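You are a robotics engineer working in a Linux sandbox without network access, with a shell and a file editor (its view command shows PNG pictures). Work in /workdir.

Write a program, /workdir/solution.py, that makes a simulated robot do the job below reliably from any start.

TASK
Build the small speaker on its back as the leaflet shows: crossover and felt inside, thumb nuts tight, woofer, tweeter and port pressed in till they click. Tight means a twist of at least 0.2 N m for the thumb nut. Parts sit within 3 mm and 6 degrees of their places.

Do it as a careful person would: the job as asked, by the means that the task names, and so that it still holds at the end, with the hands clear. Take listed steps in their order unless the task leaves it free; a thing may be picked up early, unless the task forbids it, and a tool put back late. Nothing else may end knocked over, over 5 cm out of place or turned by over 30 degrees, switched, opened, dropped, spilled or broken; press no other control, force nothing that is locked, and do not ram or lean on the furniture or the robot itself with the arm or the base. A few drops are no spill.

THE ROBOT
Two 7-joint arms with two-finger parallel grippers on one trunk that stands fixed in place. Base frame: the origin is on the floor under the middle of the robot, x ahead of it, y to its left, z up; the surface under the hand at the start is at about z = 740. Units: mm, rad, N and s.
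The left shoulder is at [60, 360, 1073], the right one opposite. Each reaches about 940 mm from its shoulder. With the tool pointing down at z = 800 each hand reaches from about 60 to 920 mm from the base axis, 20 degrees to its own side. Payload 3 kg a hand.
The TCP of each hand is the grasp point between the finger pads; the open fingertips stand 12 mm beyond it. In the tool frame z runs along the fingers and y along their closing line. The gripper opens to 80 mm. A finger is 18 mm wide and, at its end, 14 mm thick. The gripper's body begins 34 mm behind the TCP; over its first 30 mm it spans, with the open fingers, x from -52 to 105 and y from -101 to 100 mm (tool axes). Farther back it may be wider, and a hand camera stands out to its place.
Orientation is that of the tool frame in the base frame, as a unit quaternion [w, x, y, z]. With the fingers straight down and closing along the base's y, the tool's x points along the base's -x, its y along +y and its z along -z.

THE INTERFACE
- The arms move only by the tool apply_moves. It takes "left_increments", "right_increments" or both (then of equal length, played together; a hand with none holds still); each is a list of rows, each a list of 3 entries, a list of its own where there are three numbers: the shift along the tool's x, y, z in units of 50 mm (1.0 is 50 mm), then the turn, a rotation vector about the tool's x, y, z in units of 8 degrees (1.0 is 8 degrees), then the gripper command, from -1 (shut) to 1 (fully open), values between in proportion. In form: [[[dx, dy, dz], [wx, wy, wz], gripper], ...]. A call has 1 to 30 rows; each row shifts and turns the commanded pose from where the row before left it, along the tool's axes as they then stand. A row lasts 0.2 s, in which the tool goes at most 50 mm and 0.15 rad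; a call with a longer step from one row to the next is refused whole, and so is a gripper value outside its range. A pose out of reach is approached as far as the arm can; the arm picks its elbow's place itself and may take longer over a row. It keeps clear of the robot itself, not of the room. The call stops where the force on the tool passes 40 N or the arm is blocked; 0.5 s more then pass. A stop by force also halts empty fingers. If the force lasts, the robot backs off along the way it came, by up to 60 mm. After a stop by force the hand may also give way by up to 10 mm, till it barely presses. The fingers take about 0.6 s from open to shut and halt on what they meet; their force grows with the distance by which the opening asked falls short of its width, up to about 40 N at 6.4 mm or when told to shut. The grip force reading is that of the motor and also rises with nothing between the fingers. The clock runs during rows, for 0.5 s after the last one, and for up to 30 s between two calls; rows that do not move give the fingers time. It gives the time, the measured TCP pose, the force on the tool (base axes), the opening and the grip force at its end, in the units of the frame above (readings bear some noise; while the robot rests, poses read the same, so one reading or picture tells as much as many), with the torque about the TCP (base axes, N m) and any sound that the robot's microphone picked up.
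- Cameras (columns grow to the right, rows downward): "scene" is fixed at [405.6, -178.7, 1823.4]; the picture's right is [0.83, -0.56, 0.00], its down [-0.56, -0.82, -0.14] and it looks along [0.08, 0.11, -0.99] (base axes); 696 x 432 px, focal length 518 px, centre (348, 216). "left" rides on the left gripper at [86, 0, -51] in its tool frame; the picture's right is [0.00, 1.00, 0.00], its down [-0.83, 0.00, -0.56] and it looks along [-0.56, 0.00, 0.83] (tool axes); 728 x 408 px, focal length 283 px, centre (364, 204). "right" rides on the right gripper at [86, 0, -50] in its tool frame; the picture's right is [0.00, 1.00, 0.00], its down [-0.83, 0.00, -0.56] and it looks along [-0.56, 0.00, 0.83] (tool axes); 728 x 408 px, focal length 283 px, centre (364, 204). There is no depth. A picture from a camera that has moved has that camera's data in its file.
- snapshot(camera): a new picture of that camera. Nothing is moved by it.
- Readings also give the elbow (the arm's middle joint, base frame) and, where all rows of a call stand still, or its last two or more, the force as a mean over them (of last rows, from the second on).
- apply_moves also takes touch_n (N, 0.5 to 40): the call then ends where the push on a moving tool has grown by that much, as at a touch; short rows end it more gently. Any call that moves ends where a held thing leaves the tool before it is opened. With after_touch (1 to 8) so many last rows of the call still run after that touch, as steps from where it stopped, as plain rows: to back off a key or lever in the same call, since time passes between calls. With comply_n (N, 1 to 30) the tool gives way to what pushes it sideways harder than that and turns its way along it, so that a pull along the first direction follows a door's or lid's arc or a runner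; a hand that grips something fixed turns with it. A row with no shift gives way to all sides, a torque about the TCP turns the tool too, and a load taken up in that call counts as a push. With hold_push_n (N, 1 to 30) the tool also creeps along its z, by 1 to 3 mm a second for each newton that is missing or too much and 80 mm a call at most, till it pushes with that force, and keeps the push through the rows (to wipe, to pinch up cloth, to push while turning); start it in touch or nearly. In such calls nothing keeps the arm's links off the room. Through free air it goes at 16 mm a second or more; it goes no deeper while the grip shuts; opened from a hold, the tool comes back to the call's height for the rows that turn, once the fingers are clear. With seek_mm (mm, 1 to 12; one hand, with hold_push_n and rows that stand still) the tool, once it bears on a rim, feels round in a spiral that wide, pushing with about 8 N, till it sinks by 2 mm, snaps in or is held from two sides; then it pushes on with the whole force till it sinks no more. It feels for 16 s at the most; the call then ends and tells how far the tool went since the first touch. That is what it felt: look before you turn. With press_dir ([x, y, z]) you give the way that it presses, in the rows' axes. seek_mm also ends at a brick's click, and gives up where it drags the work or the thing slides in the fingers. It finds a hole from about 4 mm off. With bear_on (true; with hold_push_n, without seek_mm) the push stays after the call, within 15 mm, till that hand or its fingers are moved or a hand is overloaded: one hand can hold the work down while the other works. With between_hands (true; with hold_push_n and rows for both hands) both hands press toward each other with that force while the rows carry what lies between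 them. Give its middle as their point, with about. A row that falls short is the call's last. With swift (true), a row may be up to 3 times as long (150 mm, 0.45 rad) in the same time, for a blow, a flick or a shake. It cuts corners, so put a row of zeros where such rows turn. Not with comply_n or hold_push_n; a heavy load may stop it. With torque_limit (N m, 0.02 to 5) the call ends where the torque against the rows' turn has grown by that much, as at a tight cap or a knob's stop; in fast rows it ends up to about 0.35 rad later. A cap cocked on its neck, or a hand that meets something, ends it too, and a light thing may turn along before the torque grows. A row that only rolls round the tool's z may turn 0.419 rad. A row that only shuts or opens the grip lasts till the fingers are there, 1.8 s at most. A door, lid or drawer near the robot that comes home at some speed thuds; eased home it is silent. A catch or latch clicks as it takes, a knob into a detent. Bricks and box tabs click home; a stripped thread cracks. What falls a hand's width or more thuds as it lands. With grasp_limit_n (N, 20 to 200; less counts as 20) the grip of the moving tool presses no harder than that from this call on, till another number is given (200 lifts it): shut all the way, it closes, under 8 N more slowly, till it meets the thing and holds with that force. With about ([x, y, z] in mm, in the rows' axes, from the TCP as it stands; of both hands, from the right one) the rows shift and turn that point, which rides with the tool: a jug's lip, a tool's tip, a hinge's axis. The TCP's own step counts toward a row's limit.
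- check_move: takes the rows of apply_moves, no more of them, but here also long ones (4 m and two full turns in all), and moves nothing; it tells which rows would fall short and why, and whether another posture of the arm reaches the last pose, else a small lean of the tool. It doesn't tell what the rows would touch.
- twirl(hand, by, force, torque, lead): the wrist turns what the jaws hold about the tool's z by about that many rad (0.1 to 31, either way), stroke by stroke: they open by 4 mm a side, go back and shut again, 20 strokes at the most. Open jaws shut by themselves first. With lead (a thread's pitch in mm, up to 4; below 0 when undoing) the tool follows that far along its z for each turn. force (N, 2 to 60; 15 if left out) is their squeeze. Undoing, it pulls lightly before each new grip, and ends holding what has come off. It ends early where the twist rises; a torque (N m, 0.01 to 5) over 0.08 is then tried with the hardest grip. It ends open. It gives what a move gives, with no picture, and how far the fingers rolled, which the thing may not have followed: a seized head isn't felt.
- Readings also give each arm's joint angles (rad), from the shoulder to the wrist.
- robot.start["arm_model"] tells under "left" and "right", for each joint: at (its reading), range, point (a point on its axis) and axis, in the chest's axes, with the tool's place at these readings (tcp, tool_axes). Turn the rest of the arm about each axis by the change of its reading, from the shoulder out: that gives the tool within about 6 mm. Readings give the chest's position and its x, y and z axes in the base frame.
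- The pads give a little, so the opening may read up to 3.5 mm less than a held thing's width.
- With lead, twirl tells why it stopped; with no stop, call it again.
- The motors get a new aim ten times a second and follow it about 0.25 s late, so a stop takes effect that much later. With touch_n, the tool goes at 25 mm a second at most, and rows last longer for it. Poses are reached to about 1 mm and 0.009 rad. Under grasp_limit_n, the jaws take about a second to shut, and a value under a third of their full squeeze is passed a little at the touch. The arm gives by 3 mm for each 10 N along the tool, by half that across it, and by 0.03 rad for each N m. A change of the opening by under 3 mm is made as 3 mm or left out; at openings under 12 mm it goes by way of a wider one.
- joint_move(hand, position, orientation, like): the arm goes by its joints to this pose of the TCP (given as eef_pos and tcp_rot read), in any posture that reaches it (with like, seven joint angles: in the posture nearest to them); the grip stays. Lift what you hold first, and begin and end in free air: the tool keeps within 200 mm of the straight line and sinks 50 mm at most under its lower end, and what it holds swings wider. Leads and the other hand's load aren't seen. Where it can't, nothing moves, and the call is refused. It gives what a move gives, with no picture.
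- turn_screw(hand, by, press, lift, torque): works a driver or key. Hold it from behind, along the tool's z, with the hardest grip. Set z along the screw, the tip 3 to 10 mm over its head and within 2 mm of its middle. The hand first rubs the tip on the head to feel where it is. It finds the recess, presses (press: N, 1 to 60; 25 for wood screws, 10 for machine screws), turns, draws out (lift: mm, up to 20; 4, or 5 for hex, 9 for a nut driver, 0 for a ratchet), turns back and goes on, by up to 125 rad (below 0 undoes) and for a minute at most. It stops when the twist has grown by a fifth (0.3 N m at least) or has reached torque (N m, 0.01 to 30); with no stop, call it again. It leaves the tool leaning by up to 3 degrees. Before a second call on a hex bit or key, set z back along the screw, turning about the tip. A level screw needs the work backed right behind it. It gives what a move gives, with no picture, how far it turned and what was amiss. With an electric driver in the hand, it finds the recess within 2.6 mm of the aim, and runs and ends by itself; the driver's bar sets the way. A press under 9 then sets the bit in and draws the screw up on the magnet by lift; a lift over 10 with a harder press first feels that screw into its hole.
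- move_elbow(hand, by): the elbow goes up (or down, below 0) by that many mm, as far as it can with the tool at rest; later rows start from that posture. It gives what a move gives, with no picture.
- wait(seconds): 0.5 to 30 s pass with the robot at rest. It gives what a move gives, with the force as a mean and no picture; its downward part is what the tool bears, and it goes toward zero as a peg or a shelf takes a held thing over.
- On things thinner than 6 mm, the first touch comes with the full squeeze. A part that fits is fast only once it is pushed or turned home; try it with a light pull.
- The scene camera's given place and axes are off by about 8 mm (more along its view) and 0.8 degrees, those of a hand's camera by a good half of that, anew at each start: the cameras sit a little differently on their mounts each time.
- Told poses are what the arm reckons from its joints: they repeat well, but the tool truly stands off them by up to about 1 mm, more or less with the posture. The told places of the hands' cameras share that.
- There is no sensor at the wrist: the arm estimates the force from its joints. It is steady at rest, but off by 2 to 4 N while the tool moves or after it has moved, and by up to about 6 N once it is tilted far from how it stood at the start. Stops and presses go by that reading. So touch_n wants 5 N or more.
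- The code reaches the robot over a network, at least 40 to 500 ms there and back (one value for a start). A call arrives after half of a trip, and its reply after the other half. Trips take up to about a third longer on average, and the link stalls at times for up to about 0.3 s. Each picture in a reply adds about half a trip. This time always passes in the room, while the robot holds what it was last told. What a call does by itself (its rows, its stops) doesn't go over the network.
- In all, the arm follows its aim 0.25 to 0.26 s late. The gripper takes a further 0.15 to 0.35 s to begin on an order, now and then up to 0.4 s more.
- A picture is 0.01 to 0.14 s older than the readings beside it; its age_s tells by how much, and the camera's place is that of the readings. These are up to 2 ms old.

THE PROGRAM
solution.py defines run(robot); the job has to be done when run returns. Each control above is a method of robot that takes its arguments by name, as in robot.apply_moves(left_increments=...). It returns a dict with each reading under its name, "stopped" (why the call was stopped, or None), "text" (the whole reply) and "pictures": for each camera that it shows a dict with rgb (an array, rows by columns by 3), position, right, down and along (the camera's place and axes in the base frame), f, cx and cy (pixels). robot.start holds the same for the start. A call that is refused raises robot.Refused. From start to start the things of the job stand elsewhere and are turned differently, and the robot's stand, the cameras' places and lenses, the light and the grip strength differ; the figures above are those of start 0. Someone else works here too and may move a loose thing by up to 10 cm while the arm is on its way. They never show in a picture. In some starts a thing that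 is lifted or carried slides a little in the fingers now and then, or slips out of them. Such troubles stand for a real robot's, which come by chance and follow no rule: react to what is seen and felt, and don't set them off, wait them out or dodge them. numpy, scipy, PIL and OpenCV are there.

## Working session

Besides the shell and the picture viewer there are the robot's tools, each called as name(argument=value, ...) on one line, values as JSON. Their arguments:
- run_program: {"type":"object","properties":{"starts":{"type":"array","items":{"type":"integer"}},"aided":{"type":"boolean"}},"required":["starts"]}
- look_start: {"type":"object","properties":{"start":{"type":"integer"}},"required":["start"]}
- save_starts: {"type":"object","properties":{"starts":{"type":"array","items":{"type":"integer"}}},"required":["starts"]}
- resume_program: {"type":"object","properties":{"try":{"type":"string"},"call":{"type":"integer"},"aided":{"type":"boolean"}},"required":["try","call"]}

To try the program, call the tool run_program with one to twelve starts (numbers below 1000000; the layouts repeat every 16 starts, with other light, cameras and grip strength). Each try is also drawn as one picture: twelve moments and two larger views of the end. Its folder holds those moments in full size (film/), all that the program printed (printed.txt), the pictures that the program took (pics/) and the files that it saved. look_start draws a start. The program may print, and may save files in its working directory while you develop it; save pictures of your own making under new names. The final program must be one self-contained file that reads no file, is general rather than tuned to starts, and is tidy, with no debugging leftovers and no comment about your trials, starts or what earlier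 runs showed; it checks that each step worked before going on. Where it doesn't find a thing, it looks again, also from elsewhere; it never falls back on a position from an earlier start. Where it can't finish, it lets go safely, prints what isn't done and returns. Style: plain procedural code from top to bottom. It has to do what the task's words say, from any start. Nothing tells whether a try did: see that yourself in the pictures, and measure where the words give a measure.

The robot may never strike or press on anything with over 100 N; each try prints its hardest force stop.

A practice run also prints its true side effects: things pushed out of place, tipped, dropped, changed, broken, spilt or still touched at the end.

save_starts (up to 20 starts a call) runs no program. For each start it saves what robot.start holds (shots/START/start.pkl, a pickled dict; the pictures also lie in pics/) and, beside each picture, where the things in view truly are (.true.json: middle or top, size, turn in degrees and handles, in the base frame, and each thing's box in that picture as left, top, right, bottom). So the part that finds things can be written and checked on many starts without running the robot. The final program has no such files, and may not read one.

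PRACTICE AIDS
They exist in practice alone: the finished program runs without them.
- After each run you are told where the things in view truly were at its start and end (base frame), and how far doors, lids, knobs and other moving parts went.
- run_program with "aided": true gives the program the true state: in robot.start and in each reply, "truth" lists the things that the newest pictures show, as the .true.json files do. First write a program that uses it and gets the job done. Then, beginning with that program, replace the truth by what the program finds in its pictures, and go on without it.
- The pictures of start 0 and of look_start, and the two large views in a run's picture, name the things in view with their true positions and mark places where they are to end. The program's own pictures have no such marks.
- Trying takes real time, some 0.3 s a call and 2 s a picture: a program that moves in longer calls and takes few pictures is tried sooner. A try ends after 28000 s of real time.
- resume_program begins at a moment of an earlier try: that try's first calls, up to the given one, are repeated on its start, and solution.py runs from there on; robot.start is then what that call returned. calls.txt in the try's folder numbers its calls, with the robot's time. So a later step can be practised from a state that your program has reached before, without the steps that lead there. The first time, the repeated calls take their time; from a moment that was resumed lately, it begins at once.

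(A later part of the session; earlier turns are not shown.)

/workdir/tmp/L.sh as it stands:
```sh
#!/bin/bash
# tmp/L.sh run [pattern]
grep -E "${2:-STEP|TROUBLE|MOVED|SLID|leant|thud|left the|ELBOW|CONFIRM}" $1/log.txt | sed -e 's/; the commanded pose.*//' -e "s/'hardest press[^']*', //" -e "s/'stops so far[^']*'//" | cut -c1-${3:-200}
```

```bash
cd /workdir && for r in 032_start52 028_start48; do echo $r; grep -B2 -A1 "hold_push_n': 5" runs/$r/trace.txt | cut -c1-175 | head -24; done; tmp/L.sh runs/032_start58 'felt' 200 | head -20
```

```text
032_start52
 313.1 right 22 {'touch_n': 9} [589.6 -90.  791.7   5.6  -0.2   0.2] F [0.4, -0.5, -0.6] T [0.0, 0.09, 0.18] w 13.9 0.0 elb [277.9, -251.0, 1289.9] [0.457, 0.586, 0.012, 2.033
 314.2 right 3 {'touch_n': 5} [589.4 -90.1 790.1   5.6  -0.2   0.1] F [0.0, -0.5, -0.7] T [-0.03, 0.1, 0.2] w 13.9 0.2 elb [279.0, -251.0, 1289.8] [0.459, 0.59, 0.012, 2.032, 
 314.9 right 1 {'hold_push_n': 5} [590.1 -90.  790.2   6.1  -0.1   0.1] F [-2.0, -0.1, 4.3] T [-0.2, 0.08, 0.15] w 13.9 0.0 elb [278.9, -250.9, 1289.1] [0.457, 0.592, 0.012, 2
 316.7 right 6 {} [590.3 -90.7 897.1   6.1  -0.2   0.2] F [0.8, -0.6, 0.0] T [-0.13, 0.12, 0.22] w 13.9 0.0 elb [230.9, -274.8, 1338.1] [0.45, 0.37, 0.019, 2.049, -0.005, 0.72
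--
 344.8 right 22 {'touch_n': 9} [589.8 -90.8 790.    5.5   0.1  -0.1] F [-0.3, -0.5, 0.7] T [-0.15, 0.2, 0.13] w 13.9 0.0 elb [279.0, -252.2, 1289.9] [0.452, 0.59, 0.017, 2.033
 345.8 right 2 {'touch_n': 5} [589.6 -90.7 790.1   5.5   0.   -0.1] F [-0.4, -0.1, -0.6] T [-0.17, 0.19, 0.16] w 13.9 0.2 elb [277.2, -248.1, 1290.1] [0.476, 0.59, -0.005, 2.0
 346.6 right 1 {'hold_push_n': 5} [589.8 -90.5 790.    6.    0.1   0. ] F [-1.0, -0.7, 4.0] T [-0.03, 0.32, 0.14] w 13.9 0.0 elb [278.0, -249.0, 1290.1] [0.473, 0.59, -0.002, 
 348.4 right 6 {} [588.8 -90.5 898.4   6.    0.1  -0.2] F [0.6, 0.0, -1.2] T [-0.12, 0.14, 0.11] w 13.9 0.1 elb [229.0, -274.2, 1339.1] [0.473, 0.365, 0.0, 2.056, -0.005, 0.72
--
 378.2 right 1 {} [596.6 -89.3 793.4   6.7  -0.2   0.1] F [-1.2, -0.6, -2.3] T [0.08, 0.12, 0.12] w 14.2 0.0 elb [280.1, -250.9, 1288.0] [0.457, 0.597, 0.009, 2.007, -0.003, 0
 379.4 right 3 {'touch_n': 5} [596.8 -89.6 790.2   6.7  -0.1   0.1] F [-0.5, -0.8, -1.9] T [-0.1, 0.07, 0.07] w 14.2 0.0 elb [281.9, -249.9, 1286.1] [0.459, 0.604, 0.009, 2.00
 380.1 right 1 {'hold_push_n': 5} [597.1 -89.9 790.1   4.9   0.1   0.1] F [1.4, -0.1, 3.9] T [-0.13, 0.14, 0.01] w 14.2 0.1 elb [281.0, -249.1, 1285.9] [0.466, 0.604, 0.002, 2
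 381.9 right 6 {} [595.4 -91.  897.5   4.9  -0.2   0.1] F [0.8, 0.1, -2.8] T [-0.17, 0.14, -0.04] w 14.2 0.1 elb [234.0, -272.9, 1336.1] [0.461, 0.38, 0.005, 2.032, 0.0, 0.731
--
 409.6 right 22 {'touch_n': 9} [587.4 -90.6 791.9   5.6  -0.1  -0.2] F [0.0, -0.4, -1.4] T [-0.15, 0.06, 0.17] w 13.9 0.0 elb [274.9, -247.9, 1292.1] [0.485, 0.581, -0.012, 2.
 410.6 right 3 {'touch_n': 5} [587.3 -90.6 790.4   5.6  -0.1  -0.2] F [-0.8, -0.5, -1.3] T [-0.08, 0.16, 0.14] w 13.9 0.0 elb [276.0, -246.9, 1290.9] [0.485, 0.585, -0.012, 2.
 411.4 right 1 {'hold_push_n': 5} [587.6 -90.5 790.1   5.7  -0.1  -0.1] F [-2.9, -1.3, 3.8] T [0.17, 0.07, 0.04] w 13.7 0.1 elb [276.1, -247.9, 1289.9] [0.483, 0.586, -0.01, 2
 413.2 right 6 {} [588.3 -90.5 898.1   5.6  -0.1  -0.2] F [0.3, -1.0, -0.9] T [-0.08, 0.16, 0.0] w 13.9 0.2 elb [227.9, -273.0, 1339.0] [0.483, 0.365, -0.012, 2.056, 0.002, 0.
--
 442.5 right 22 {'touch_n': 9} [590.3 -90.1 791.5   5.4   0.1   0. ] F [0.3, -0.3, -0.3] T [-0.18, 0.32, 0.08] w 13.7 0.1 elb [275.2, -245.0, 1290.1] [0.497, 0.588, -0.026, 2.
 443.6 right 3 {'touch_n': 5} [590.3 -90.  790.1   5.4   0.1   0. ] F [0.5, -0.9, -0.1] T [0.05, 0.26, 0.07] w 13.7 0.0 elb [275.9, -245.0, 1289.1] [0.497, 0.592, -0.026, 2.03
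 444.4 right 1 {'hold_push_n': 5} [590.3 -89.9 790.1   5.8   0.1   0. ] F [-0.7, -1.5, 4.0] T [-0.07, 0.32, 0.06] w 13.7 0.1 elb [275.9, -245.0, 1289.1] [0.496, 0.592, -0.024,
 446.2 right 6 {} [590.7 -90.1 897.9   6.    0.2   0. ] F [0.1, -1.2, -0.8] T [-0.14, 0.26, 0.23] w 13.7 0.1 elb [229.0, -271.0, 1338.0] [0.497, 0.368, -0.026, 2.051, 0.012, 0
028_start48
 290.8 right 19 {'touch_n': 9} [575.8 -73.8 806.6   7.6  -0.1  -0. ] F [0.0, 1.0, 4.7] T [-0.11, -0.13, -0.02] w 13.7 0.0 elb [265.0, -247.2, 1300.9] [0.501, 0.543, 0.005, 2.0
 292.2 right 3 {'touch_n': 5} [576.  -73.6 798.2   7.6  -0.1  -0. ] F [0.5, 2.0, 2.7] T [-0.25, -0.05, -0.08] w 13.7 0.1 elb [269.0, -245.0, 1295.9] [0.503, 0.564, 0.005, 2.05
 294.6 right 9 {'hold_push_n': 5} [571.2 -89.3 798.4  -6.8  -0.2   0.1] F [0.1, 2.5, 5.7] T [-0.14, -0.01, -0.04] w 13.7 0.2 elb [262.9, -245.0, 1302.0] [0.532, 0.541, -0.044,
 296.4 right 6 {} [570.9 -90.5 898.4  -7.1  -0.1   0. ] F [0.1, 0.5, -0.5] T [-0.18, -0.09, -0.16] w 13.7 0.0 elb [215.8, -271.9, 1346.0] [0.539, 0.326, -0.056, 2.117, 0.03, 0
--
 323.6 right 19 {'touch_n': 9} [570.5 -88.6 802.8   2.6   0.1  -0.1] F [0.4, 0.5, 3.5] T [-0.04, 0.02, 0.04] w 14.5 0.0 elb [259.9, -246.1, 1304.0] [0.534, 0.527, -0.044, 2.10
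 324.9 right 3 {'touch_n': 5} [570.9 -88.7 799.8   2.6   0.5   0.2] F [0.5, 1.6, 1.4] T [0.03, 0.01, 0.02] w 14.5 0.1 elb [262.0, -245.1, 1303.0] [0.532, 0.534, -0.04, 2.107, 
 326.3 right 4 {'hold_push_n': 5} [568.2 -95.7 794.   -2.5   0.2  -0. ] F [0.0, 1.8, 0.2] T [-0.03, 0.02, -0.08] w 14.5 0.0 elb [262.0, -244.2, 1302.0] [0.543, 0.539, -0.059, 
 328.1 right 6 {} [568.8 -95.6 899.9  -2.4   0.2  -0.1] F [0.7, 1.2, -0.7] T [-0.08, -0.09, -0.01] w 14.5 0.1 elb [212.0, -273.1, 1348.0] [0.552, 0.312, -0.073, 2.135, 0.031, 
  21.3 stock felt [697. 157. 740. 102.   0.   0.] 0.89 [-1. -1.  0.  1.] tilt 0
  81.4 STEP felt
  81.4 relocate felt [697. 157. 740. 102.   0.   0.] (np.float64(8.92651465676073), 'left', array([697.1, 156.5, 759.8, -77.7,  -3.4,  15.4]), np.float64(12.0))
  96.5 find felt [697.5 157.2 740.  101.4] from guess [ 0.5  0.2  0.  -0.6] score 0.72 match 0.97 err [-0.5 -0.8  0.   0.4] tilt 0
 101.4 picked felt left [697.6 156.8 759.8 -78.3  -3.3  15.4] err [ 0.1 -0.3  0.5  0.2 -0.2  0. ] width 65.6 [1.0, -0.7, 0.6]
 117.6 put down felt [565.4  94.8 760.4 -33.3 -13.2   8.6] z 760.2 [0.4, -1.3, 0.4]
 134.2 find felt [564.1  96.5 740.  146.5] from guess [-0.9  1.5  0.   0.1] score 0.30 match 0.86 err [0.1 0.5 0.  0.5] tilt 0
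 139.3 picked felt right [564.1  96.5 768.   56.5  -0.   -0. ] err [-0.3  0.2  0.1 -0.1 -0.2  0. ] width 55.2 [0.9, 0.5, 0.0]
 139.3 in hand felt [564.2  97.2 739.9 146.6   0.    0. ] moved [0.2 0.3 0.  0.1 0.  0. ] match 0.94 sunk 0.28 err [ 0.2  0.2 -0.1  0.6] tilt 0
 146.8 in hand felt [ 576.3 -103.5  851.4   88.6    0.     0. ] moved [ 0.3 -0.2  0.   0.2  0.   0. ] match 0.91 sunk 0.27 err [ 0.3  0.5 -0.6 -0.4] tilt 0
 154.0    SLID felt block [-0.3 -0.8 22.4  0.3  0. ] tilt 0.0 at [ 574.2 -104.   802.5   -1.8    0.2   -0.2]
 154.0 felt up 0.49 down 0.45
 155.7 TROUBLE felt the felt clings to the fingers
 185.3 stock felt [781.  97. 740.  90.   0.   0.] 0.10 [206. 202. -12.   2.] tilt 0
 225.6 stock felt [784.  94. 740.  84.   0.   0.] 0.09 [209. 199. -12.  -4.] tilt 0
 225.6 fallen felt [ 577. -104.  771.   84.    0.    0.] 0.64 [ 2.  1. 19. -4.] tilt 0
 259.0   raw felt [ 574.6 -104.   751.4   87.7    1.9   -0.8]
 259.0 EXAMINE felt [ 574.6 -104.   751.4   87.7    1.9   -0.8] [-0.9  1.2 -0.6 -0.3] tilt 0
 259.0 STEP felt
```

```bash
cd /workdir && for s in 50 53 54 58 59 63 65 71; do echo == $s; tmp/L.sh runs/032_start$s 'TROUBLE|MOVED|SLID|leant|thud|ELBOW|EXAMINE|fallen' 170; done
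```

```text
== 50
 116.5 TROUBLE felt the felt is not where it was
 177.2 EXAMINE felt [744.9  53.3 740.  103.1   0.    0. ] [-1.1  0.3  0.   0.1] tilt 0
 271.3    SLID felt block [ 0.  -0.3 23.5 -0.1  0. ] tilt 0.0 at [597.3 -93.  803.1  -2.4   0.1  -0.1]
 320.6    SLID baffle board [  0.6   0.4  -2.2 359.7   0. ] tilt 0.0 at [651.1 -94.2 823.3  87.1   1.3  -0. ]
 356.7    MOVED thumb nut [ 459. -103.  747.] -> [ 786. -200.  747.] yaw -42.0 -159.0 tilt 0 hands [ 430.3  380.  1050.6] [ 721.6 -145.7  900. ]
 356.7    MOVED thumb nut [667.  89. 892.] -> [ 459. -103.  747.] yaw -167.0 -42.0 tilt 0 hands [ 430.3  380.  1050.6] [ 721.6 -145.7  900. ]
 560.4    SLID thumb nut [ 1.   0.3 -0.5  3.2 -1. ] tilt 0.0 at [565.1 -37.4 846.6 100.    0.3   0. ]
 968.6    MOVED thumb nut [663.   9. 747.] -> [730. -53. 834.] yaw -78.0 -94.0 tilt 0 hands [ 430.3  380.3 1050.5] [661.6  11.1 950. ]
 972.5    MOVED thumb nut [662.   8. 939.] -> [565. -34. 834.] yaw -78.0 -10.0 tilt 0 hands [ 430.   380.2 1050.6] [445.8  37.4 949.9]
 979.5    MOVED thumb nut [445.  35. 939.] -> [565. -34. 834.] yaw -108.0 -10.0 tilt 0 hands [ 430.2  380.3 1050.5] [445.8  36.8 800.2]
1014.3    MOVED thumb nut [445.  34. 892.] -> [565. -34. 834.] yaw -113.0 -10.0 tilt 0 hands [ 430.2  380.3 1050.5] [ 553.6 -128.1  899.3]
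1369.0    SLID tweeter [-0.   0.5  0.3 -0.4  3. ] tilt 3.0 at [698.6 -96.3 856.8  -6.5  -0.1   0. ]
1382.6    SLID tweeter [-3.5 -0.4 -1.1  1.  20. ] tilt 23.0 at [692.9 -95.7 850.6  -4.6   0.6   0.1]
1382.6 TROUBLE tweeter the part did not go into its place
1455.4 EXAMINE tweeter [668. 101. 740.   0.   0.   0.] [-1.  0.  0.  0.] tilt 0
== 53
  73.1 TROUBLE crossover a move of the right hand ended early: stopped in row 7 (right hand): the held thing left the tool
 129.2 EXAMINE crossover [486.2  19.1 740.   60.    0.    0. ] [-1.8  1.1  0.  -0. ] tilt 0
 207.6    SLID felt block [-0.1 -0.9 22.1 -0.9  0. ] tilt 0.0 at [ 627.9 -110.9  801.9   -5.3   -0.2    0.1]
 271.6    MOVED thumb nut [562.   0. 892.] -> [780.  -2. 747.] yaw 31.0 85.0 tilt 0 hands [ 430.   379.7 1050. ] [ 750.9 -167.8  899.3]
 599.8    SLID thumb nut [ 0.2  0.6  2.5 -1.   0. ] tilt 1.0 at [755.  -87.6 898.8 100.1  -0.   -0. ]
 599.8    MOVED thumb nut [ 377. -235.  891.] -> [594. -61. 834.] yaw 179.0 176.0 tilt 0 hands [ 430.2  379.7 1050.2] [755.  -87.6 898.8]
 601.8 TROUBLE thumb nut 3 the nut sits badly in the fingers
 610.7    MOVED thumb nut [756. -89. 889.] -> [594. -61. 834.] yaw -102.0 176.0 tilt 0 hands [ 430.3  379.6 1050.3] [429.5 -54.8 899.7]
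 672.1 EXAMINE nut [428.5 -55.  740.    0.    0.    0. ] [-1.5  0.   0.  -0. ] tilt 0
 705.4    MOVED thumb nut [594. -61. 834.] -> [495. -19. 747.] yaw 176.0 -129.0 tilt 0 hands [ 430.   379.8 1049.9] [513.5  -9.7 899.5]
 705.4    MOVED thumb nut [429. -55. 893.] -> [594. -61. 834.] yaw -163.0 176.0 tilt 0 hands [ 430.   379.8 1049.9] [513.5  -9.7 899.5]
 705.4    EXTRA right ['heard: thud', 'stopped in row 7 (right hand): the held thing left the tool
 705.4 TROUBLE thumb nut 3 the right hand did not get through: stopped in row 7 (right hand): the held thing left the tool
 753.4 EXAMINE nut [494.1 -17.9 740.    0.    0.    0. ] [-0.9  1.1  0.  -0. ] tilt 0
 781.3    MOVED thumb nut [495. -18. 747.] -> [594. -61. 834.] yaw -132.0 176.0 tilt 0 hands [ 429.6  380.  1050.1] [493.8 -18.6 900.4]
 786.5    MOVED thumb nut [495. -19. 893.] -> [594. -61. 834.] yaw -132.0 176.0 tilt 0 hands [ 429.5  379.9 1050.1] [758.  -87.2 899.9]
 956.0    MOVED thumb nut [780.  -2. 747.] -> [756. -90. 834.] yaw 85.0 -98.0 tilt 0 hands [778.6  -3.2 922.7] [ 569.6 -370.1 1029.6]
 961.0    MOVED thumb nut [781.  -3. 909.] -> [594. -52. 834.] yaw 85.0 173.0 tilt 0 hands [505.2  49.1 922.9] [ 569.7 -370.2 1029.4]
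 999.5    MOVED thumb nut [504.  53. 891.] -> [594. -52. 834.] yaw 175.0 173.0 tilt 0 hands [ 429.9  379.9 1049.9] [ 575.  -149.   899.1]
1181.6    SLID woofer [-0.7  0.1  1.3  6.4  0. ] tilt 0.0 at [ 619.9 -105.3  843.7  -13.7   -0.2    0.3]
== 54
  62.6    MOVED thumb nut [619.  -4. 747.] -> [696.  50. 747.] yaw 92.0 84.0 tilt 0 hands [619.8  -1.9 784.7] [ 569.4 -369.7 1029.4]
  62.6 TROUBLE crossover the nut is not where it was
 115.2 EXAMINE nut [696.   50.7 740.    0.    0.    0. ] [0.  0.7 0.  0. ] tilt 0
 151.0    MOVED speaker cabinet [ 790. -118.  789.] -> [ 691. -118.  790.] yaw 85.0 85.0 tilt 0 hands [ 429.8  379.7 1050. ] [ 604.1 -110.6  814. ]
 279.7    SLID felt block [ 0.4 -0.  21.4 -0.4  0. ] tilt 0.0 at [ 737.7 -121.4  802.2   -5.     0.1   -0.1]
 353.8    MOVED thumb nut [ 801. -408.  891.] -> [696.  50. 747.] yaw 164.0 84.0 tilt 0 hands [ 430.4  379.5 1051.6] [615.5 -64.  898.8]
 361.0    SLID thumb nut [ 0.4  0.7 -0.2 -3.3  0. ] tilt 0.0 at [614.6 -65.4 847.6 100.2  -0.2  -0. ]
 699.7    SLID thumb nut [-0.5 -0.4  0.6 -6.5  0. ] tilt 0.0 at [ 599.8 -156.4  900.3   99.5   -0.    -0. ]
 706.0    SLID thumb nut [ -1.4   0.4  -0.2 -10.4   0. ] tilt 0.0 at [ 600.4 -156.7  847.1   99.9   -0.     0.2]
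 855.4 TROUBLE thumb nut 4 the left hand did not get down: None
 907.6 EXAMINE nut [773.4 137.5 740.    0.    0.    0. ] [-0.6 -0.5  0.  -0. ] tilt 0
 939.6    MOVED thumb nut [ 599. -155.  834.] -> [615. -62. 834.] yaw 175.0 -129.0 tilt 0 hands [564.4  65.2 901.4] [ 570.3 -368.4 1030.2]
 939.6    MOVED thumb nut [774. 138. 892.] -> [ 599. -155.  834.] yaw -167.0 175.0 tilt 0 hands [564.4  65.2 901.4] [ 570.3 -368.4 1030.2]
 977.6    SLID thumb nut [-0.5 -0.3  3.3  1.2  1. ] tilt 1.0 at [778.2 -89.1 900.5  99.7   0.1   0.1]
 977.6    MOVED thumb nut [ 599. -155.  834.] -> [615. -62. 834.] yaw 175.0 -129.0 tilt 0 hands [ 429.4  380.5 1050.4] [778.2 -89.1 900.5]
 977.6    MOVED thumb nut [565.  67. 893.] -> [ 599. -155.  834.] yaw -164.0 175.0 tilt 0 hands [ 429.4  380.5 1050.4] [778.2 -89.1 900.5]
 979.8 TROUBLE thumb nut 4 the nut sits badly in the fingers
 986.4    MOVED thumb nut [ 599. -155.  834.] -> [615. -62. 834.] yaw 175.0 -129.0 tilt 0 hands [ 429.3  380.6 1050.4] [564.8  65.2 900.3]
 986.4    MOVED thumb nut [778. -89. 889.] -> [ 599. -155.  834.] yaw -103.0 175.0 tilt 0 hands [ 429.3  380.6 1050.4] [564.8  65.2 900.3]
1049.9 EXAMINE nut [564.8  65.7 740.    0.    0.    0. ] [-0.2  0.7  0.  -0. ] tilt 0
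1082.7    MOVED thumb nut [ 599. -155.  834.] -> [615. -62. 834.] yaw 175.0 -129.0 tilt 0 hands [ 430.2  379.9 1049.8] [778.  -89.6 900.5]
1082.7    MOVED thumb nut [564.  65. 893.] -> [ 599. -155.  834.] yaw -163.0 175.0 tilt 0 hands [ 430.2  379.9 1049.8] [778.  -89.6 900.5]
1090.7    SLID thumb nut [ 1.  -0.   1.8  0.9 -1. ] tilt 0.0 at [777.9 -89.6 849.  100.   -0.   -0. ]
== 58
 154.0    SLID felt block [-0.3 -0.8 22.4  0.3  0. ] tilt 0.0 at [ 574.2 -104.   802.5   -1.8    0.2   -0.2]
 155.7 TROUBLE felt the felt clings to the fingers
 225.6 fallen felt [ 577. -104.  771.   84.    0.    0.] 0.64 [ 2.  1. 19. -4.] tilt 0
 259.0 EXAMINE felt [ 574.6 -104.   751.4   87.7    1.9   -0.8] [-0.9  1.2 -0.6 -0.3] tilt 0
 331.2    MOVED thumb nut [ 445. -290.  893.] -> [ 532. -206.  747.] yaw -72.0 -21.0 tilt 0 hands [ 430.3  380.1 1050.3] [ 698.8 -155.6  867.1]
 336.9    SLID thumb nut [-0.2 -0.2 -0.2  2.2  0. ] tilt 0.0 at [ 700.7 -156.5  847.2   99.8    0.2    0. ]
 645.5    MOVED thumb nut [761.   1. 747.] -> [780. -58. 747.] yaw 86.0 86.0 tilt 0 hands [ 430.3  380.1 1050.3] [760.   -0.8 784.8]
 645.5 TROUBLE thumb nut 3 the nut is not where it was
 696.4 EXAMINE nut [779.9 -57.4 740.    0.    0.    0. ] [-0.1  0.6  0.   0. ] tilt 0
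 730.2    MOVED thumb nut [780. -58. 747.] -> [ 700. -157.  834.] yaw 89.0 -14.0 tilt 0 hands [ 430.4  379.9 1049.9] [779.6 -56.1 914.7]
 765.5    MOVED thumb nut [ 532. -206.  747.] -> [ 700. -157.  834.] yaw -21.0 -14.0 tilt 0 hands [ 430.4  380.  1049.8] [702.3 -61.6 900.3]
 908.7    MOVED thumb nut [566.  79. 894.] -> [ 698. -158.  834.] yaw 152.0 -16.0 tilt 0 hands [ 430.2  379.9 1050. ] [ 532.2 -208.2  787.4]
 955.9    MOVED thumb nut [567.  82. 892.] -> [ 698. -158.  834.] yaw -65.0 -16.0 tilt 0 hands [ 430.3  380.  1050. ] [ 533.8 -149.8  900.5]
 961.6    SLID thumb nut [ 1.3  0.2  0.1 -9.5  0. ] tilt 0.0 at [ 531.9 -146.4  847.8   99.7   -0.2    0.1]
== 59
 171.8    SLID felt block [-0.2  0.2 22.1  0.1  0. ] tilt 0.0 at [ 628.  -116.1  802.     9.6    0.2    0. ]
 204.0    SLID baffle board [ -0.3  -0.1   5.7 359.5   0. ] tilt 0.0 at [ 682.4 -108.1  899.7   99.5    0.1    0.2]
 206.7 TROUBLE baffle the baffle sits badly in the fingers
 278.6 EXAMINE baffle [ 700.8 -291.2  762.   276.1    0.     0. ] [-0.2 -0.2  0.5  0.1] tilt 0
 726.1    MOVED thumb nut [481. -40. 892.] -> [ 761. -145.  834.] yaw -144.0 14.0 tilt 0 hands [ 430.1  380.4 1050.1] [748.4 -52.5 899.8]
 963.9    MOVED thumb nut [750. -53. 834.] -> [585. -69. 834.] yaw 175.0 -89.0 tilt 0 hands [ 430.   380.2 1050.4] [ 595.7 -165.2  900.1]
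 963.9    MOVED thumb nut [ 759. -147.  834.] -> [750. -53. 834.] yaw 13.0 175.0 tilt 0 hands [ 430.   380.2 1050.4] [ 595.7 -165.2  900.1]
 963.9    MOVED thumb nut [490. 109. 892.] -> [ 759. -147.  834.] yaw -143.0 13.0 tilt 0 hands [ 430.   380.2 1050.4] [ 595.7 -165.2  900.1]
 970.7    SLID thumb nut [ 0.9 -0.4 -0.2 -9.2  0. ] tilt 0.0 at [ 593.5 -162.1  847.1  100.2    0.1   -0.1]
1212.8    SLID tweeter [-1.   0.5  0.9  5.3  0. ] tilt 0.0 at [ 729.4 -103.5  899.8    4.9   -0.1    0.1]
== 63
  71.4    MOVED speaker cabinet [ 739. -143.  789.] -> [ 714. -171.  789.] yaw -98.0 -98.0 tilt 0 hands [ 429.9  379.9 1049.6] [ 615.2 -156.3  813.6]
  88.7    MOVED crossover board [ 533. -210.  754.] -> [ 469. -145.  754.] yaw -124.0 -150.0 tilt 0 hands [ 429.8  379.8 1049.7] [ 532.3 -208.7  800.1]
  88.7 TROUBLE crossover the crossover is not where it was
 143.6 EXAMINE crossover [ 467.8 -145.   740.    29.4    0.     0. ] [-1.2 -0.   0.  -0.6] tilt 0
 256.2    SLID felt block [ 0.   0.4 21.4 -0.7  0. ] tilt 0.0 at [ 664.5 -164.6  801.2   -7.6   -0.1    0.2]
 320.6    MOVED thumb nut [656.  66. 893.] -> [ 693. -444.  747.] yaw 59.0 131.0 tilt 0 hands [ 430.1  379.8 1050.5] [ 783.9 -228.3  901.1]
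 745.8    MOVED thumb nut [ 550. -101.  747.] -> [ 637. -104.  834.] yaw 89.0 89.0 tilt 0 hands [ 430.3  379.9 1050.3] [ 548.  -101.4  900.1]
 750.1    MOVED thumb nut [ 549. -102.  894.] -> [ 637. -104.  834.] yaw 89.0 89.0 tilt 0 hands [ 430.1  379.8 1050.4] [ 617.7 -199.2  900.2]
== 65
  67.6    SLID crossover board [ 1.1  0.8  0.9 -6.9  0. ] tilt 0.0 at [ 765.  -221.2  900.8   88.4    0.1   -0.1]
  69.0 TROUBLE crossover the crossover slid in the fingers
  83.9    SLID crossover board [-1.6 -1.5  0.1 -0.4  0. ] tilt 0.0 at [ 504.7 -130.   777.9   39.8   -0.1   -0.1]
 135.8 EXAMINE crossover [ 505.7 -129.3  740.    31.3    0.     0. ] [-1.3  0.7  0.  -0.7] tilt 0
 166.3    SLID crossover board [0.6 0.2 0.5 5.  0. ] tilt 0.0 at [ 764.1 -219.6  900.8   88.3   -0.1   -0.1]
 167.6 TROUBLE crossover the crossover slid in the fingers
 237.9 EXAMINE crossover [ 505.5 -129.3  740.    37.1    0.     0. ] [-1.5  0.7  0.   0.1] tilt 0
 328.1    MOVED felt block [622. -23. 753.] -> [557.   8. 753.] yaw -76.0 -75.0 tilt 0 hands [ 430.2  379.9 1050.3] [624.6 -25.1 801.1]
 328.1 TROUBLE felt the right hand did not get down: None
 380.7 EXAMINE felt [555.1   8.6 740.  104.5   0.    0. ] [-1.9  0.6  0.  -0.5] tilt 0
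 418.7    SLID felt block [ 0.3 -1.  22.4 -0.4  0. ] tilt 0.0 at [ 674.3 -218.8  803.1   -0.8    0.     0.2]
 484.1    SLID thumb nut [ 2.1  0.8 -0.5  0.3  0. ] tilt 0.0 at [ 800.8 -267.8  899.7   99.7   -0.1    0.1]
 606.4    MOVED felt block [ 677. -217.  765.] -> [ 681. -210.  765.] yaw -92.0 -96.0 tilt 0 hands [ 430.2  380.  1050.3] [ 802.  -268.8  843. ]
 606.4    MOVED baffle board [ 720. -219.  822.] -> [ 724. -214.  822.] yaw -93.0 -96.0 tilt 0 hands [ 430.2  380.  1050.3] [ 802.  -268.8  843. ]
 752.7    MOVED felt block [ 680. -208.  765.] -> [ 682. -214.  765.] yaw -97.0 -96.0 tilt 0 hands [ 430.2  379.9 1050.3] [ 646.6 -158.6  842.2]
 785.8    MOVED thumb nut [ 795. -278.  834.] -> [ 791. -284.  834.] yaw 35.0 33.0 tilt 0 hands [ 430.3  380.  1050.2] [ 646.6 -157.5  842.7]
 812.6    MOVED thumb nut [ 829. -485.  907.] -> [ 790. -284.  834.] yaw -113.0 33.0 tilt 0 hands [ 430.1  380.  1050.3] [ 609.3 -399.7  915.2]
 847.4    MOVED thumb nut [ 612. -401.  894.] -> [ 790. -284.  834.] yaw -53.0 33.0 tilt 0 hands [ 430.1  379.4 1049.9] [ 808.3 -187.7  900.2]
 851.4    SLID thumb nut [ 2.   0.8  0.1 -0.3  0. ] tilt 0.0 at [ 810.7 -191.1  865.9  100.1    0.2    0. ]
1008.4    MOVED thumb nut [ 811. -193.  834.] -> [ 650. -152.  834.] yaw 26.0 -11.0 tilt 0 hands [637.3 -10.4 948.3] [ 570.4 -367.9 1030.9]
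1008.4    MOVED thumb nut [ 788. -284.  834.] -> [ 811. -193.  834.] yaw 32.0 26.0 tilt 0 hands [637.3 -10.4 948.3] [ 570.4 -367.9 1030.9]
1008.4    MOVED thumb nut [883.  53. 932.] -> [ 788. -284.  834.] yaw 32.0 32.0 tilt 0 hands [637.3 -10.4 948.3] [ 570.4 -367.9 1030.9]
1053.2    MOVED thumb nut [642.  -9. 891.] -> [ 650. -152.  834.] yaw 62.0 -11.0 tilt 0 hands [ 430.4  379.9 1049.9] [ 627.  -245.1  899.3]
1054.5    SLID thumb nut [ 1.3  1.4 -0.5 -0.3  0. ] tilt 0.0 at [ 627.2 -244.9  900.3  100.1   -0.     0.2]
1060.0    SLID thumb nut [ -0.8  -0.7   0.1 -10.    0. ] tilt 0.0 at [ 626.7 -243.8  847.4  100.1   -0.     0.2]
1272.8    SLID tweeter [ 0.9 -0.   2.1 -1.9  0. ] tilt 0.0 at [715.7  -9.9 772.2 -31.8   0.2   0.2]
== 71
  71.3    MOVED crossover board [437. -50. 754.] -> [441.   0. 754.] yaw 80.0 79.0 tilt 0 hands [ 429.8  379.9 1050. ] [439.2 -49.6 800.5]
  71.3 TROUBLE crossover the crossover is not where it was
 123.3 EXAMINE crossover [441.    0.6 740.   79.2   0.    0. ] [0.  0.6 0.  0.2] tilt 0
 156.5    SLID crossover board [ 0.5 -0.4  0.9 -4.6  0. ] tilt 0.0 at [713.8 -53.4 899.1  98.8  -0.1   0.1]
 157.9 TROUBLE crossover the crossover slid in the fingers
 167.4    SLID crossover board [-0.2 -0.1  0.6 -4.9  0. ] tilt 0.0 at [415.1  -9.5 899.7  49.6   0.1  -0.2]
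 230.7 EXAMINE crossover [415.5  -9.1 740.   40.1   0.    0. ] [0.5 0.9 0.  0.1] tilt 0
 370.2    SLID felt block [-0.5 -0.3 21.8  0.1  0. ] tilt 0.0 at [627.6 -67.7 802.5   9.1  -0.3  -0.1]
 393.6    SLID baffle board [ 0.4 -0.2  3.2  0.   0. ] tilt 0.0 at [ 606.7 -234.8  899.6   91.5   -0.    -0. ]
 399.1 TROUBLE baffle the baffle sits badly in the fingers
 457.5 EXAMINE baffle [ 597.2 -232.   762.   270.2    0.     0. ] [1.2 1.  0.5 0.2] tilt 0
 868.9    MOVED thumb nut [ 754. -308.  892.] -> [759. -98. 834.] yaw -115.0 46.0 tilt 0 hands [ 429.2  379.8 1050.2] [747.9  -4.2 867.6]
 874.4    SLID thumb nut [ 0.2  0.4 -0.3  1.3  3. ] tilt 3.0 at [746.   -1.8 853.3  99.8  -0.1   0.1]
 882.0    SLID thumb nut [-0.  -0.2 -0.1  6.7 -3. ] tilt 0.0 at [744.8  -1.8 847.2 100.1  -0.   -0.4]
1025.4    MOVED speaker cabinet [672. -57. 789.] -> [668. -52. 789.] yaw -85.0 -89.0 tilt 0 hands [ 429.1  379.8 1050.3] [744.8  -3.4 842.1]
1025.4    MOVED felt block [624. -61. 765.] -> [620. -52. 765.] yaw 95.0 91.0 tilt 0 hands [ 429.1  379.8 1050.3] [744.8  -3.4 842.1]
1025.4    MOVED baffle board [667. -58. 822.] -> [663. -52. 822.] yaw -85.0 -89.0 tilt 0 hands [ 429.1  379.8 1050.3] [744.8  -3.4 842.1]
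1025.4    MOVED thumb nut [580. -18. 834.] -> [579.  -6. 834.] yaw -93.0 -96.0 tilt 0 hands [ 429.1  379.8 1050.3] [744.8  -3.4 842.1]
1025.4    MOVED thumb nut [753. -98. 834.] -> [746. -97. 834.] yaw 43.0 40.0 tilt 0 hands [ 429.1  379.8 1050.3] [744.8  -3.4 842.1]
1053.8    SLID thumb nut [  0.1  -0.   -0.2 -16.5  -1. ] tilt 0.0 at [ 583.4 -104.   899.6   99.6   -0.    -0. ]
1053.8    MOVED thumb nut [458.  68. 892.] -> [579.  -6. 834.] yaw 107.0 -96.0 tilt 0 hands [ 429.2  379.8 1050.3] [ 583.4 -104.   899.6]
1219.1 TROUBLE port a move of the right hand ended early: stopped in row 5 (right hand): the held thing left the tool
1271.2 EXAMINE port [440.9 116.4 740.    0.    0.    0. ] [-0.1  0.4  0.   0. ] tilt 0
1410.0    MOVED tweeter [444. -26. 882.] -> [463. -27. 760.] yaw -109.0 -108.0 tilt 65 hands [ 430.2  380.1 1049.9] [473.1   2.2 899.8]
1410.0    EXTRA right ['heard: thud', 'stopped in row 3 (right hand): the held thing left the tool
1410.0 TROUBLE tweeter the right hand did not get through: stopped in row 3 (right hand): the held thing left the tool
1456.8 EXAMINE tweeter [462.  -30.5 767.    0.  180.    0. ] [-4.  -3.5 -3.   0. ] tilt 68
1495.0    SLID tweeter [ 0.6 -0.7  0.2 14.6 73. ] tilt 141.0 at [425.2  -4.6 972.8 -44.9 -34.7  34.2]
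1527.5 EXAMINE tweeter [426.   1. 767.   0. 180.   0.] [-2.  1.  3. -0.] tilt 180
1560.3    SLID tweeter [ -0.3   0.4   1.   24.9 -76. ] tilt 104.0 at [422.7   0.4 978.9  30.3 -45.1 -26.1]
1585.0 EXAMINE tweeter [456.  16. 761.   0. 180.   0.] [-1.  1. -3.  0.] tilt 0
1611.4 TROUBLE tweeter a move of the right hand ended early: stopped in row 4 (right hand): the held thing left the tool
1657.2 EXAMINE tweeter [456.4  16.4 740.    0.    0.    0. ] [0.4 0.4 0.  0. ] tilt 0
1689.9    SLID tweeter [-0.3  0.   3.9 -0.4  0. ] tilt 0.0 at [721.3 -51.3 845.6   0.5  -0.1  -0.1]
1696.5 TROUBLE tweeter the part did not go into its place
1766.3 EXAMINE tweeter [445.7  21.4 740.    0.    0.    0. ] [-0.3  0.4  0.   0. ] tilt 0
1808.1    SLID tweeter [ 0.7 -0.2  5.   0.1  0. ] tilt 0.0 at [721.3 -52.3 850.1   0.1  -0.   -0. ]
1815.2 TROUBLE tweeter the part did not go into its place
1882.2 EXAMINE tweeter [444.3  20.  740.    0.    0.    0. ] [ 0.3 -0.   0.   0. ] tilt 0
```

```bash
cd /workdir && tr() { awk -v a=$2 -v b=$3 '$1>=a && $1<=b' runs/032_start$1/trace.txt | sed -e 's/elb \[[^]]*\] \[[^]]*\]//' -e "s/'hardest press[^']*', //" -e "s/'stops so far[^']*'//" | cut -c1-${4:-330}; }; echo 54; tr 54 848 857; echo 65; tr 65 322 330; echo 50; tr 50 1360 1386 420; tmp/L.sh runs/032_start50 'tweeter|find baffle' | tail -22
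```

```text
54
 849.1 left 13 {} [774.3 137.8 906.3 -47.4  -1.4   1.9] F [0.7, 1.6, 1.0] T [-0.1, 0.03, -0.04] w 45.2 0.2  None []
 855.4 left 24 {'touch_n': 9} [774.3 138.  787.9 -47.4  -1.4   1.9] F [2.6, 1.9, 0.7] T [0.01, 0.28, 0.04] w 45.2 0.1  None []
 856.8 left 1 {} [774.2 138.  787.8 -47.4  -1.4   1.9] F [2.4, 1.7, 0.9] T [0.03, 0.25, 0.04] w 57.1 0.0  None []
65
 328.1 right 28 {'touch_n': 9} [624.6 -25.1 801.1  12.1  -0.1  -0. ] F [-1.5, -1.4, 0.9] T [0.2, -0.32, 0.0] w 76.4 0.0  None []
 329.4 right 1 {} [624.6 -25.3 801.1  12.1  -0.1  -0. ] F [-1.5, -1.4, 0.8] T [0.2, -0.33, 0.01] w 80.0 0.1  None []
50
1361.0 right 4 {'touch_n': 9} [700.5 -95.7 881.9  -6.5  -0.1   0. ] F [0.2, 0.7, 0.9] T [-0.12, 0.05, 0.09] w 40.5 29.6  None []
1363.9 right 1 {} [698.5 -96.5 882.2  -6.5  -0.1   0. ] F [-1.5, -0.7, -0.1] T [0.07, -0.11, 0.05] w 40.5 30.3  None []
1366.3 right 9 {'touch_n': 6} [698.7 -96.5 857.3  -6.5  -0.1   0. ] F [-0.7, -1.1, 1.8] T [-0.07, 0.09, 0.14] w 40.5 30.0  stopped in row 7 (right hand): the force on the tool changed by as much as was asked; the commanded pose now lies on the row's line, as far along as the tool got ["stopped in row 7 (right hand): the force on the tool changed by as much as was asked; the commanded pose now lies on the row's line, 
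1367.5 right 1 {} [698.7 -96.5 861.1  -6.5  -0.1   0. ] F [0.4, -0.3, -0.2] T [-0.06, 0.16, 0.07] w 40.5 30.2  None []
1369.0 right 5 {'touch_n': 6} [698.6 -96.3 856.8  -6.5  -0.1   0. ] F [-1.0, -0.8, -0.4] T [0.06, 0.04, 0.1] w 40.5 29.8  stopped in row 3 (right hand): the force on the tool changed by as much as was asked; the commanded pose now lies on the row's line, as far along as the tool got ["stopped in row 3 (right hand): the force on the tool changed by as much as was asked; the commanded pose now lies on the row's line, a
1382.6 right 3 {'hold_push_n': 8, 'seek_mm': 4} [692.9 -95.7 850.6  -4.6   0.6   0.1] F [-1.0, 0.6, 1.6] T [0.08, 0.14, 0.06] w 40.3 30.0  stopped in row 3 (right hand): it sank and bears again, or is held from two sides; the commanded pose is now the measured one ['the right tool went since the first touch: [-6.2, 0.4, -6.1]', 'stopped in row 3 (right hand): it sank and bears again, or is held from two sides; the co
1384.2 right 3 {} [693.  -95.6 850.6  -4.6   0.6   0.1] F [-0.6, 0.5, 0.2] T [0.06, 0.16, 0.07] w 40.3 30.0  None []
1385.8 right 3 {} [692.5 -95.9 900.5  -4.6   0.6   0.1] F [-1.3, 0.6, -1.7] T [-0.13, 0.0, 0.08] w 40.3 29.8  None []
1308.5 find tweeter [725.8 123.4 740.    0. ] from guess [1.8 1.4 0.  0. ] score 0.89 match 0.62 err [ 0.8 -0.6  0.   0. ] tilt 0
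1315.2 picked tweeter left [725.8 123.4 764.  -35.   -0.1   0.1] err [-0.3  1.1  0.2  0.2 -0.1  0.1] width 40.9 [-1.2, 1.8, 1.5]
1328.3 put down tweeter [655.   95.  764.1 -35.   -0.1   0.1] z 764.1 [-0.6, 1.4, 1.3]
1346.2 find tweeter [653.4  94.3 740.    0. ] from guess [-1.6 -0.7  0.   0. ] score 0.83 match 0.40 err [-1.6 -0.7  0.   0. ] tilt 0
1352.1 picked tweeter right [653.4  94.3 770.   35.   -0.   -0. ] err [-0.9 -0.   0.5  0.  -0.2  0.2] width 40.5 [-0.1, 0.2, 0.3]
1352.1 in hand tweeter [652.8  93.8 740.7   0.    0.    0. ] moved [ 0.1 -0.6  0.   0.   0.   0. ] match 0.32 sunk 0.20 err [-2.2 -1.2  0.7  0. ] tilt 0
1361.0 in hand tweeter [700.4 -96.5 852.2 -41.3   0.    0. ] moved [-0.1 -0.3  0.   0.   0.   0. ] match 0.38 sunk 0.18 err [-2.6 -0.5  0.2 -0. ] tilt 0
1361.0 find baffle [640.3 -90.4 818.  263.6] from guess [-1.9 -0.5  0.  -0.1] score 0.43 match 0.43 err [ 0.3  1.6  0.5 -1.4] tilt 0
1369.0    SLID tweeter [-0.   0.5  0.3 -0.4  3. ] tilt 3.0 at [698.6 -96.3 856.8  -6.5  -0.1   0. ]
1382.6    SLID tweeter [-3.5 -0.4 -1.1  1.  20. ] tilt 23.0 at [692.9 -95.7 850.6  -4.6   0.6   0.1]
1382.6 TROUBLE tweeter the part did not go into its place
1396.7 put down tweeter [654.7  95.9 770.2  35.   -0.   -0. ] z 774.2 [0.3, 0.6, 0.5]
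1433.0 stock tweeter [668. 100. 740.   0.   0.   0.] 0.79 [-1. -1.  0.  0.] tilt 0
1441.4 find baffle [640.9 -92.1 818.  265. ] from guess [ 0.6 -1.7  0.   1.4] score 0.67 match 0.67 err [-0.1 -0.1  0.5  0. ] tilt 0
1455.4   raw tweeter [667. 102. 737.   0.   0.   0.]
1455.4 EXAMINE tweeter [668. 101. 740.   0.   0.   0.] [-1.  0.  0.  0.] tilt 0
1455.4 STEP tweeter
1473.7 find tweeter [667.8 100.5 740.    0. ] from guess [-0.2 -0.5  0.   0. ] score 0.84 match 0.53 err [-1.2 -0.5  0.   0. ] tilt 0
1479.5 picked tweeter right [667.8 100.5 770.   35.   -0.   -0. ] err [ 0.2 -0.8  0.8  0.   0.  -0.1] width 40.3 [-0.8, 0.1, 1.2]
1479.5 in hand tweeter [668.3 100.2 739.7   0.    0.    0. ] moved [0.5 0.5 0.  0.  0.  0. ] match 0.60 sunk 0.24 err [-0.7  0.2 -0.3  0. ] tilt 0
1488.3 in hand tweeter [698.1 -97.  851.6 -40.    0.    0. ] moved [-0.1 -0.4  0.   0.   0.   0. ] match 0.57 sunk 0.16 err [-0.9 -0.  -0.4  0. ] tilt 0
1488.3 find baffle [640.3 -90.9 818.  264.4] from guess [-0.6  1.2  0.  -0.6] score 0.45 match 0.42 err [-0.7  1.1  0.5 -0.6] tilt 0
```

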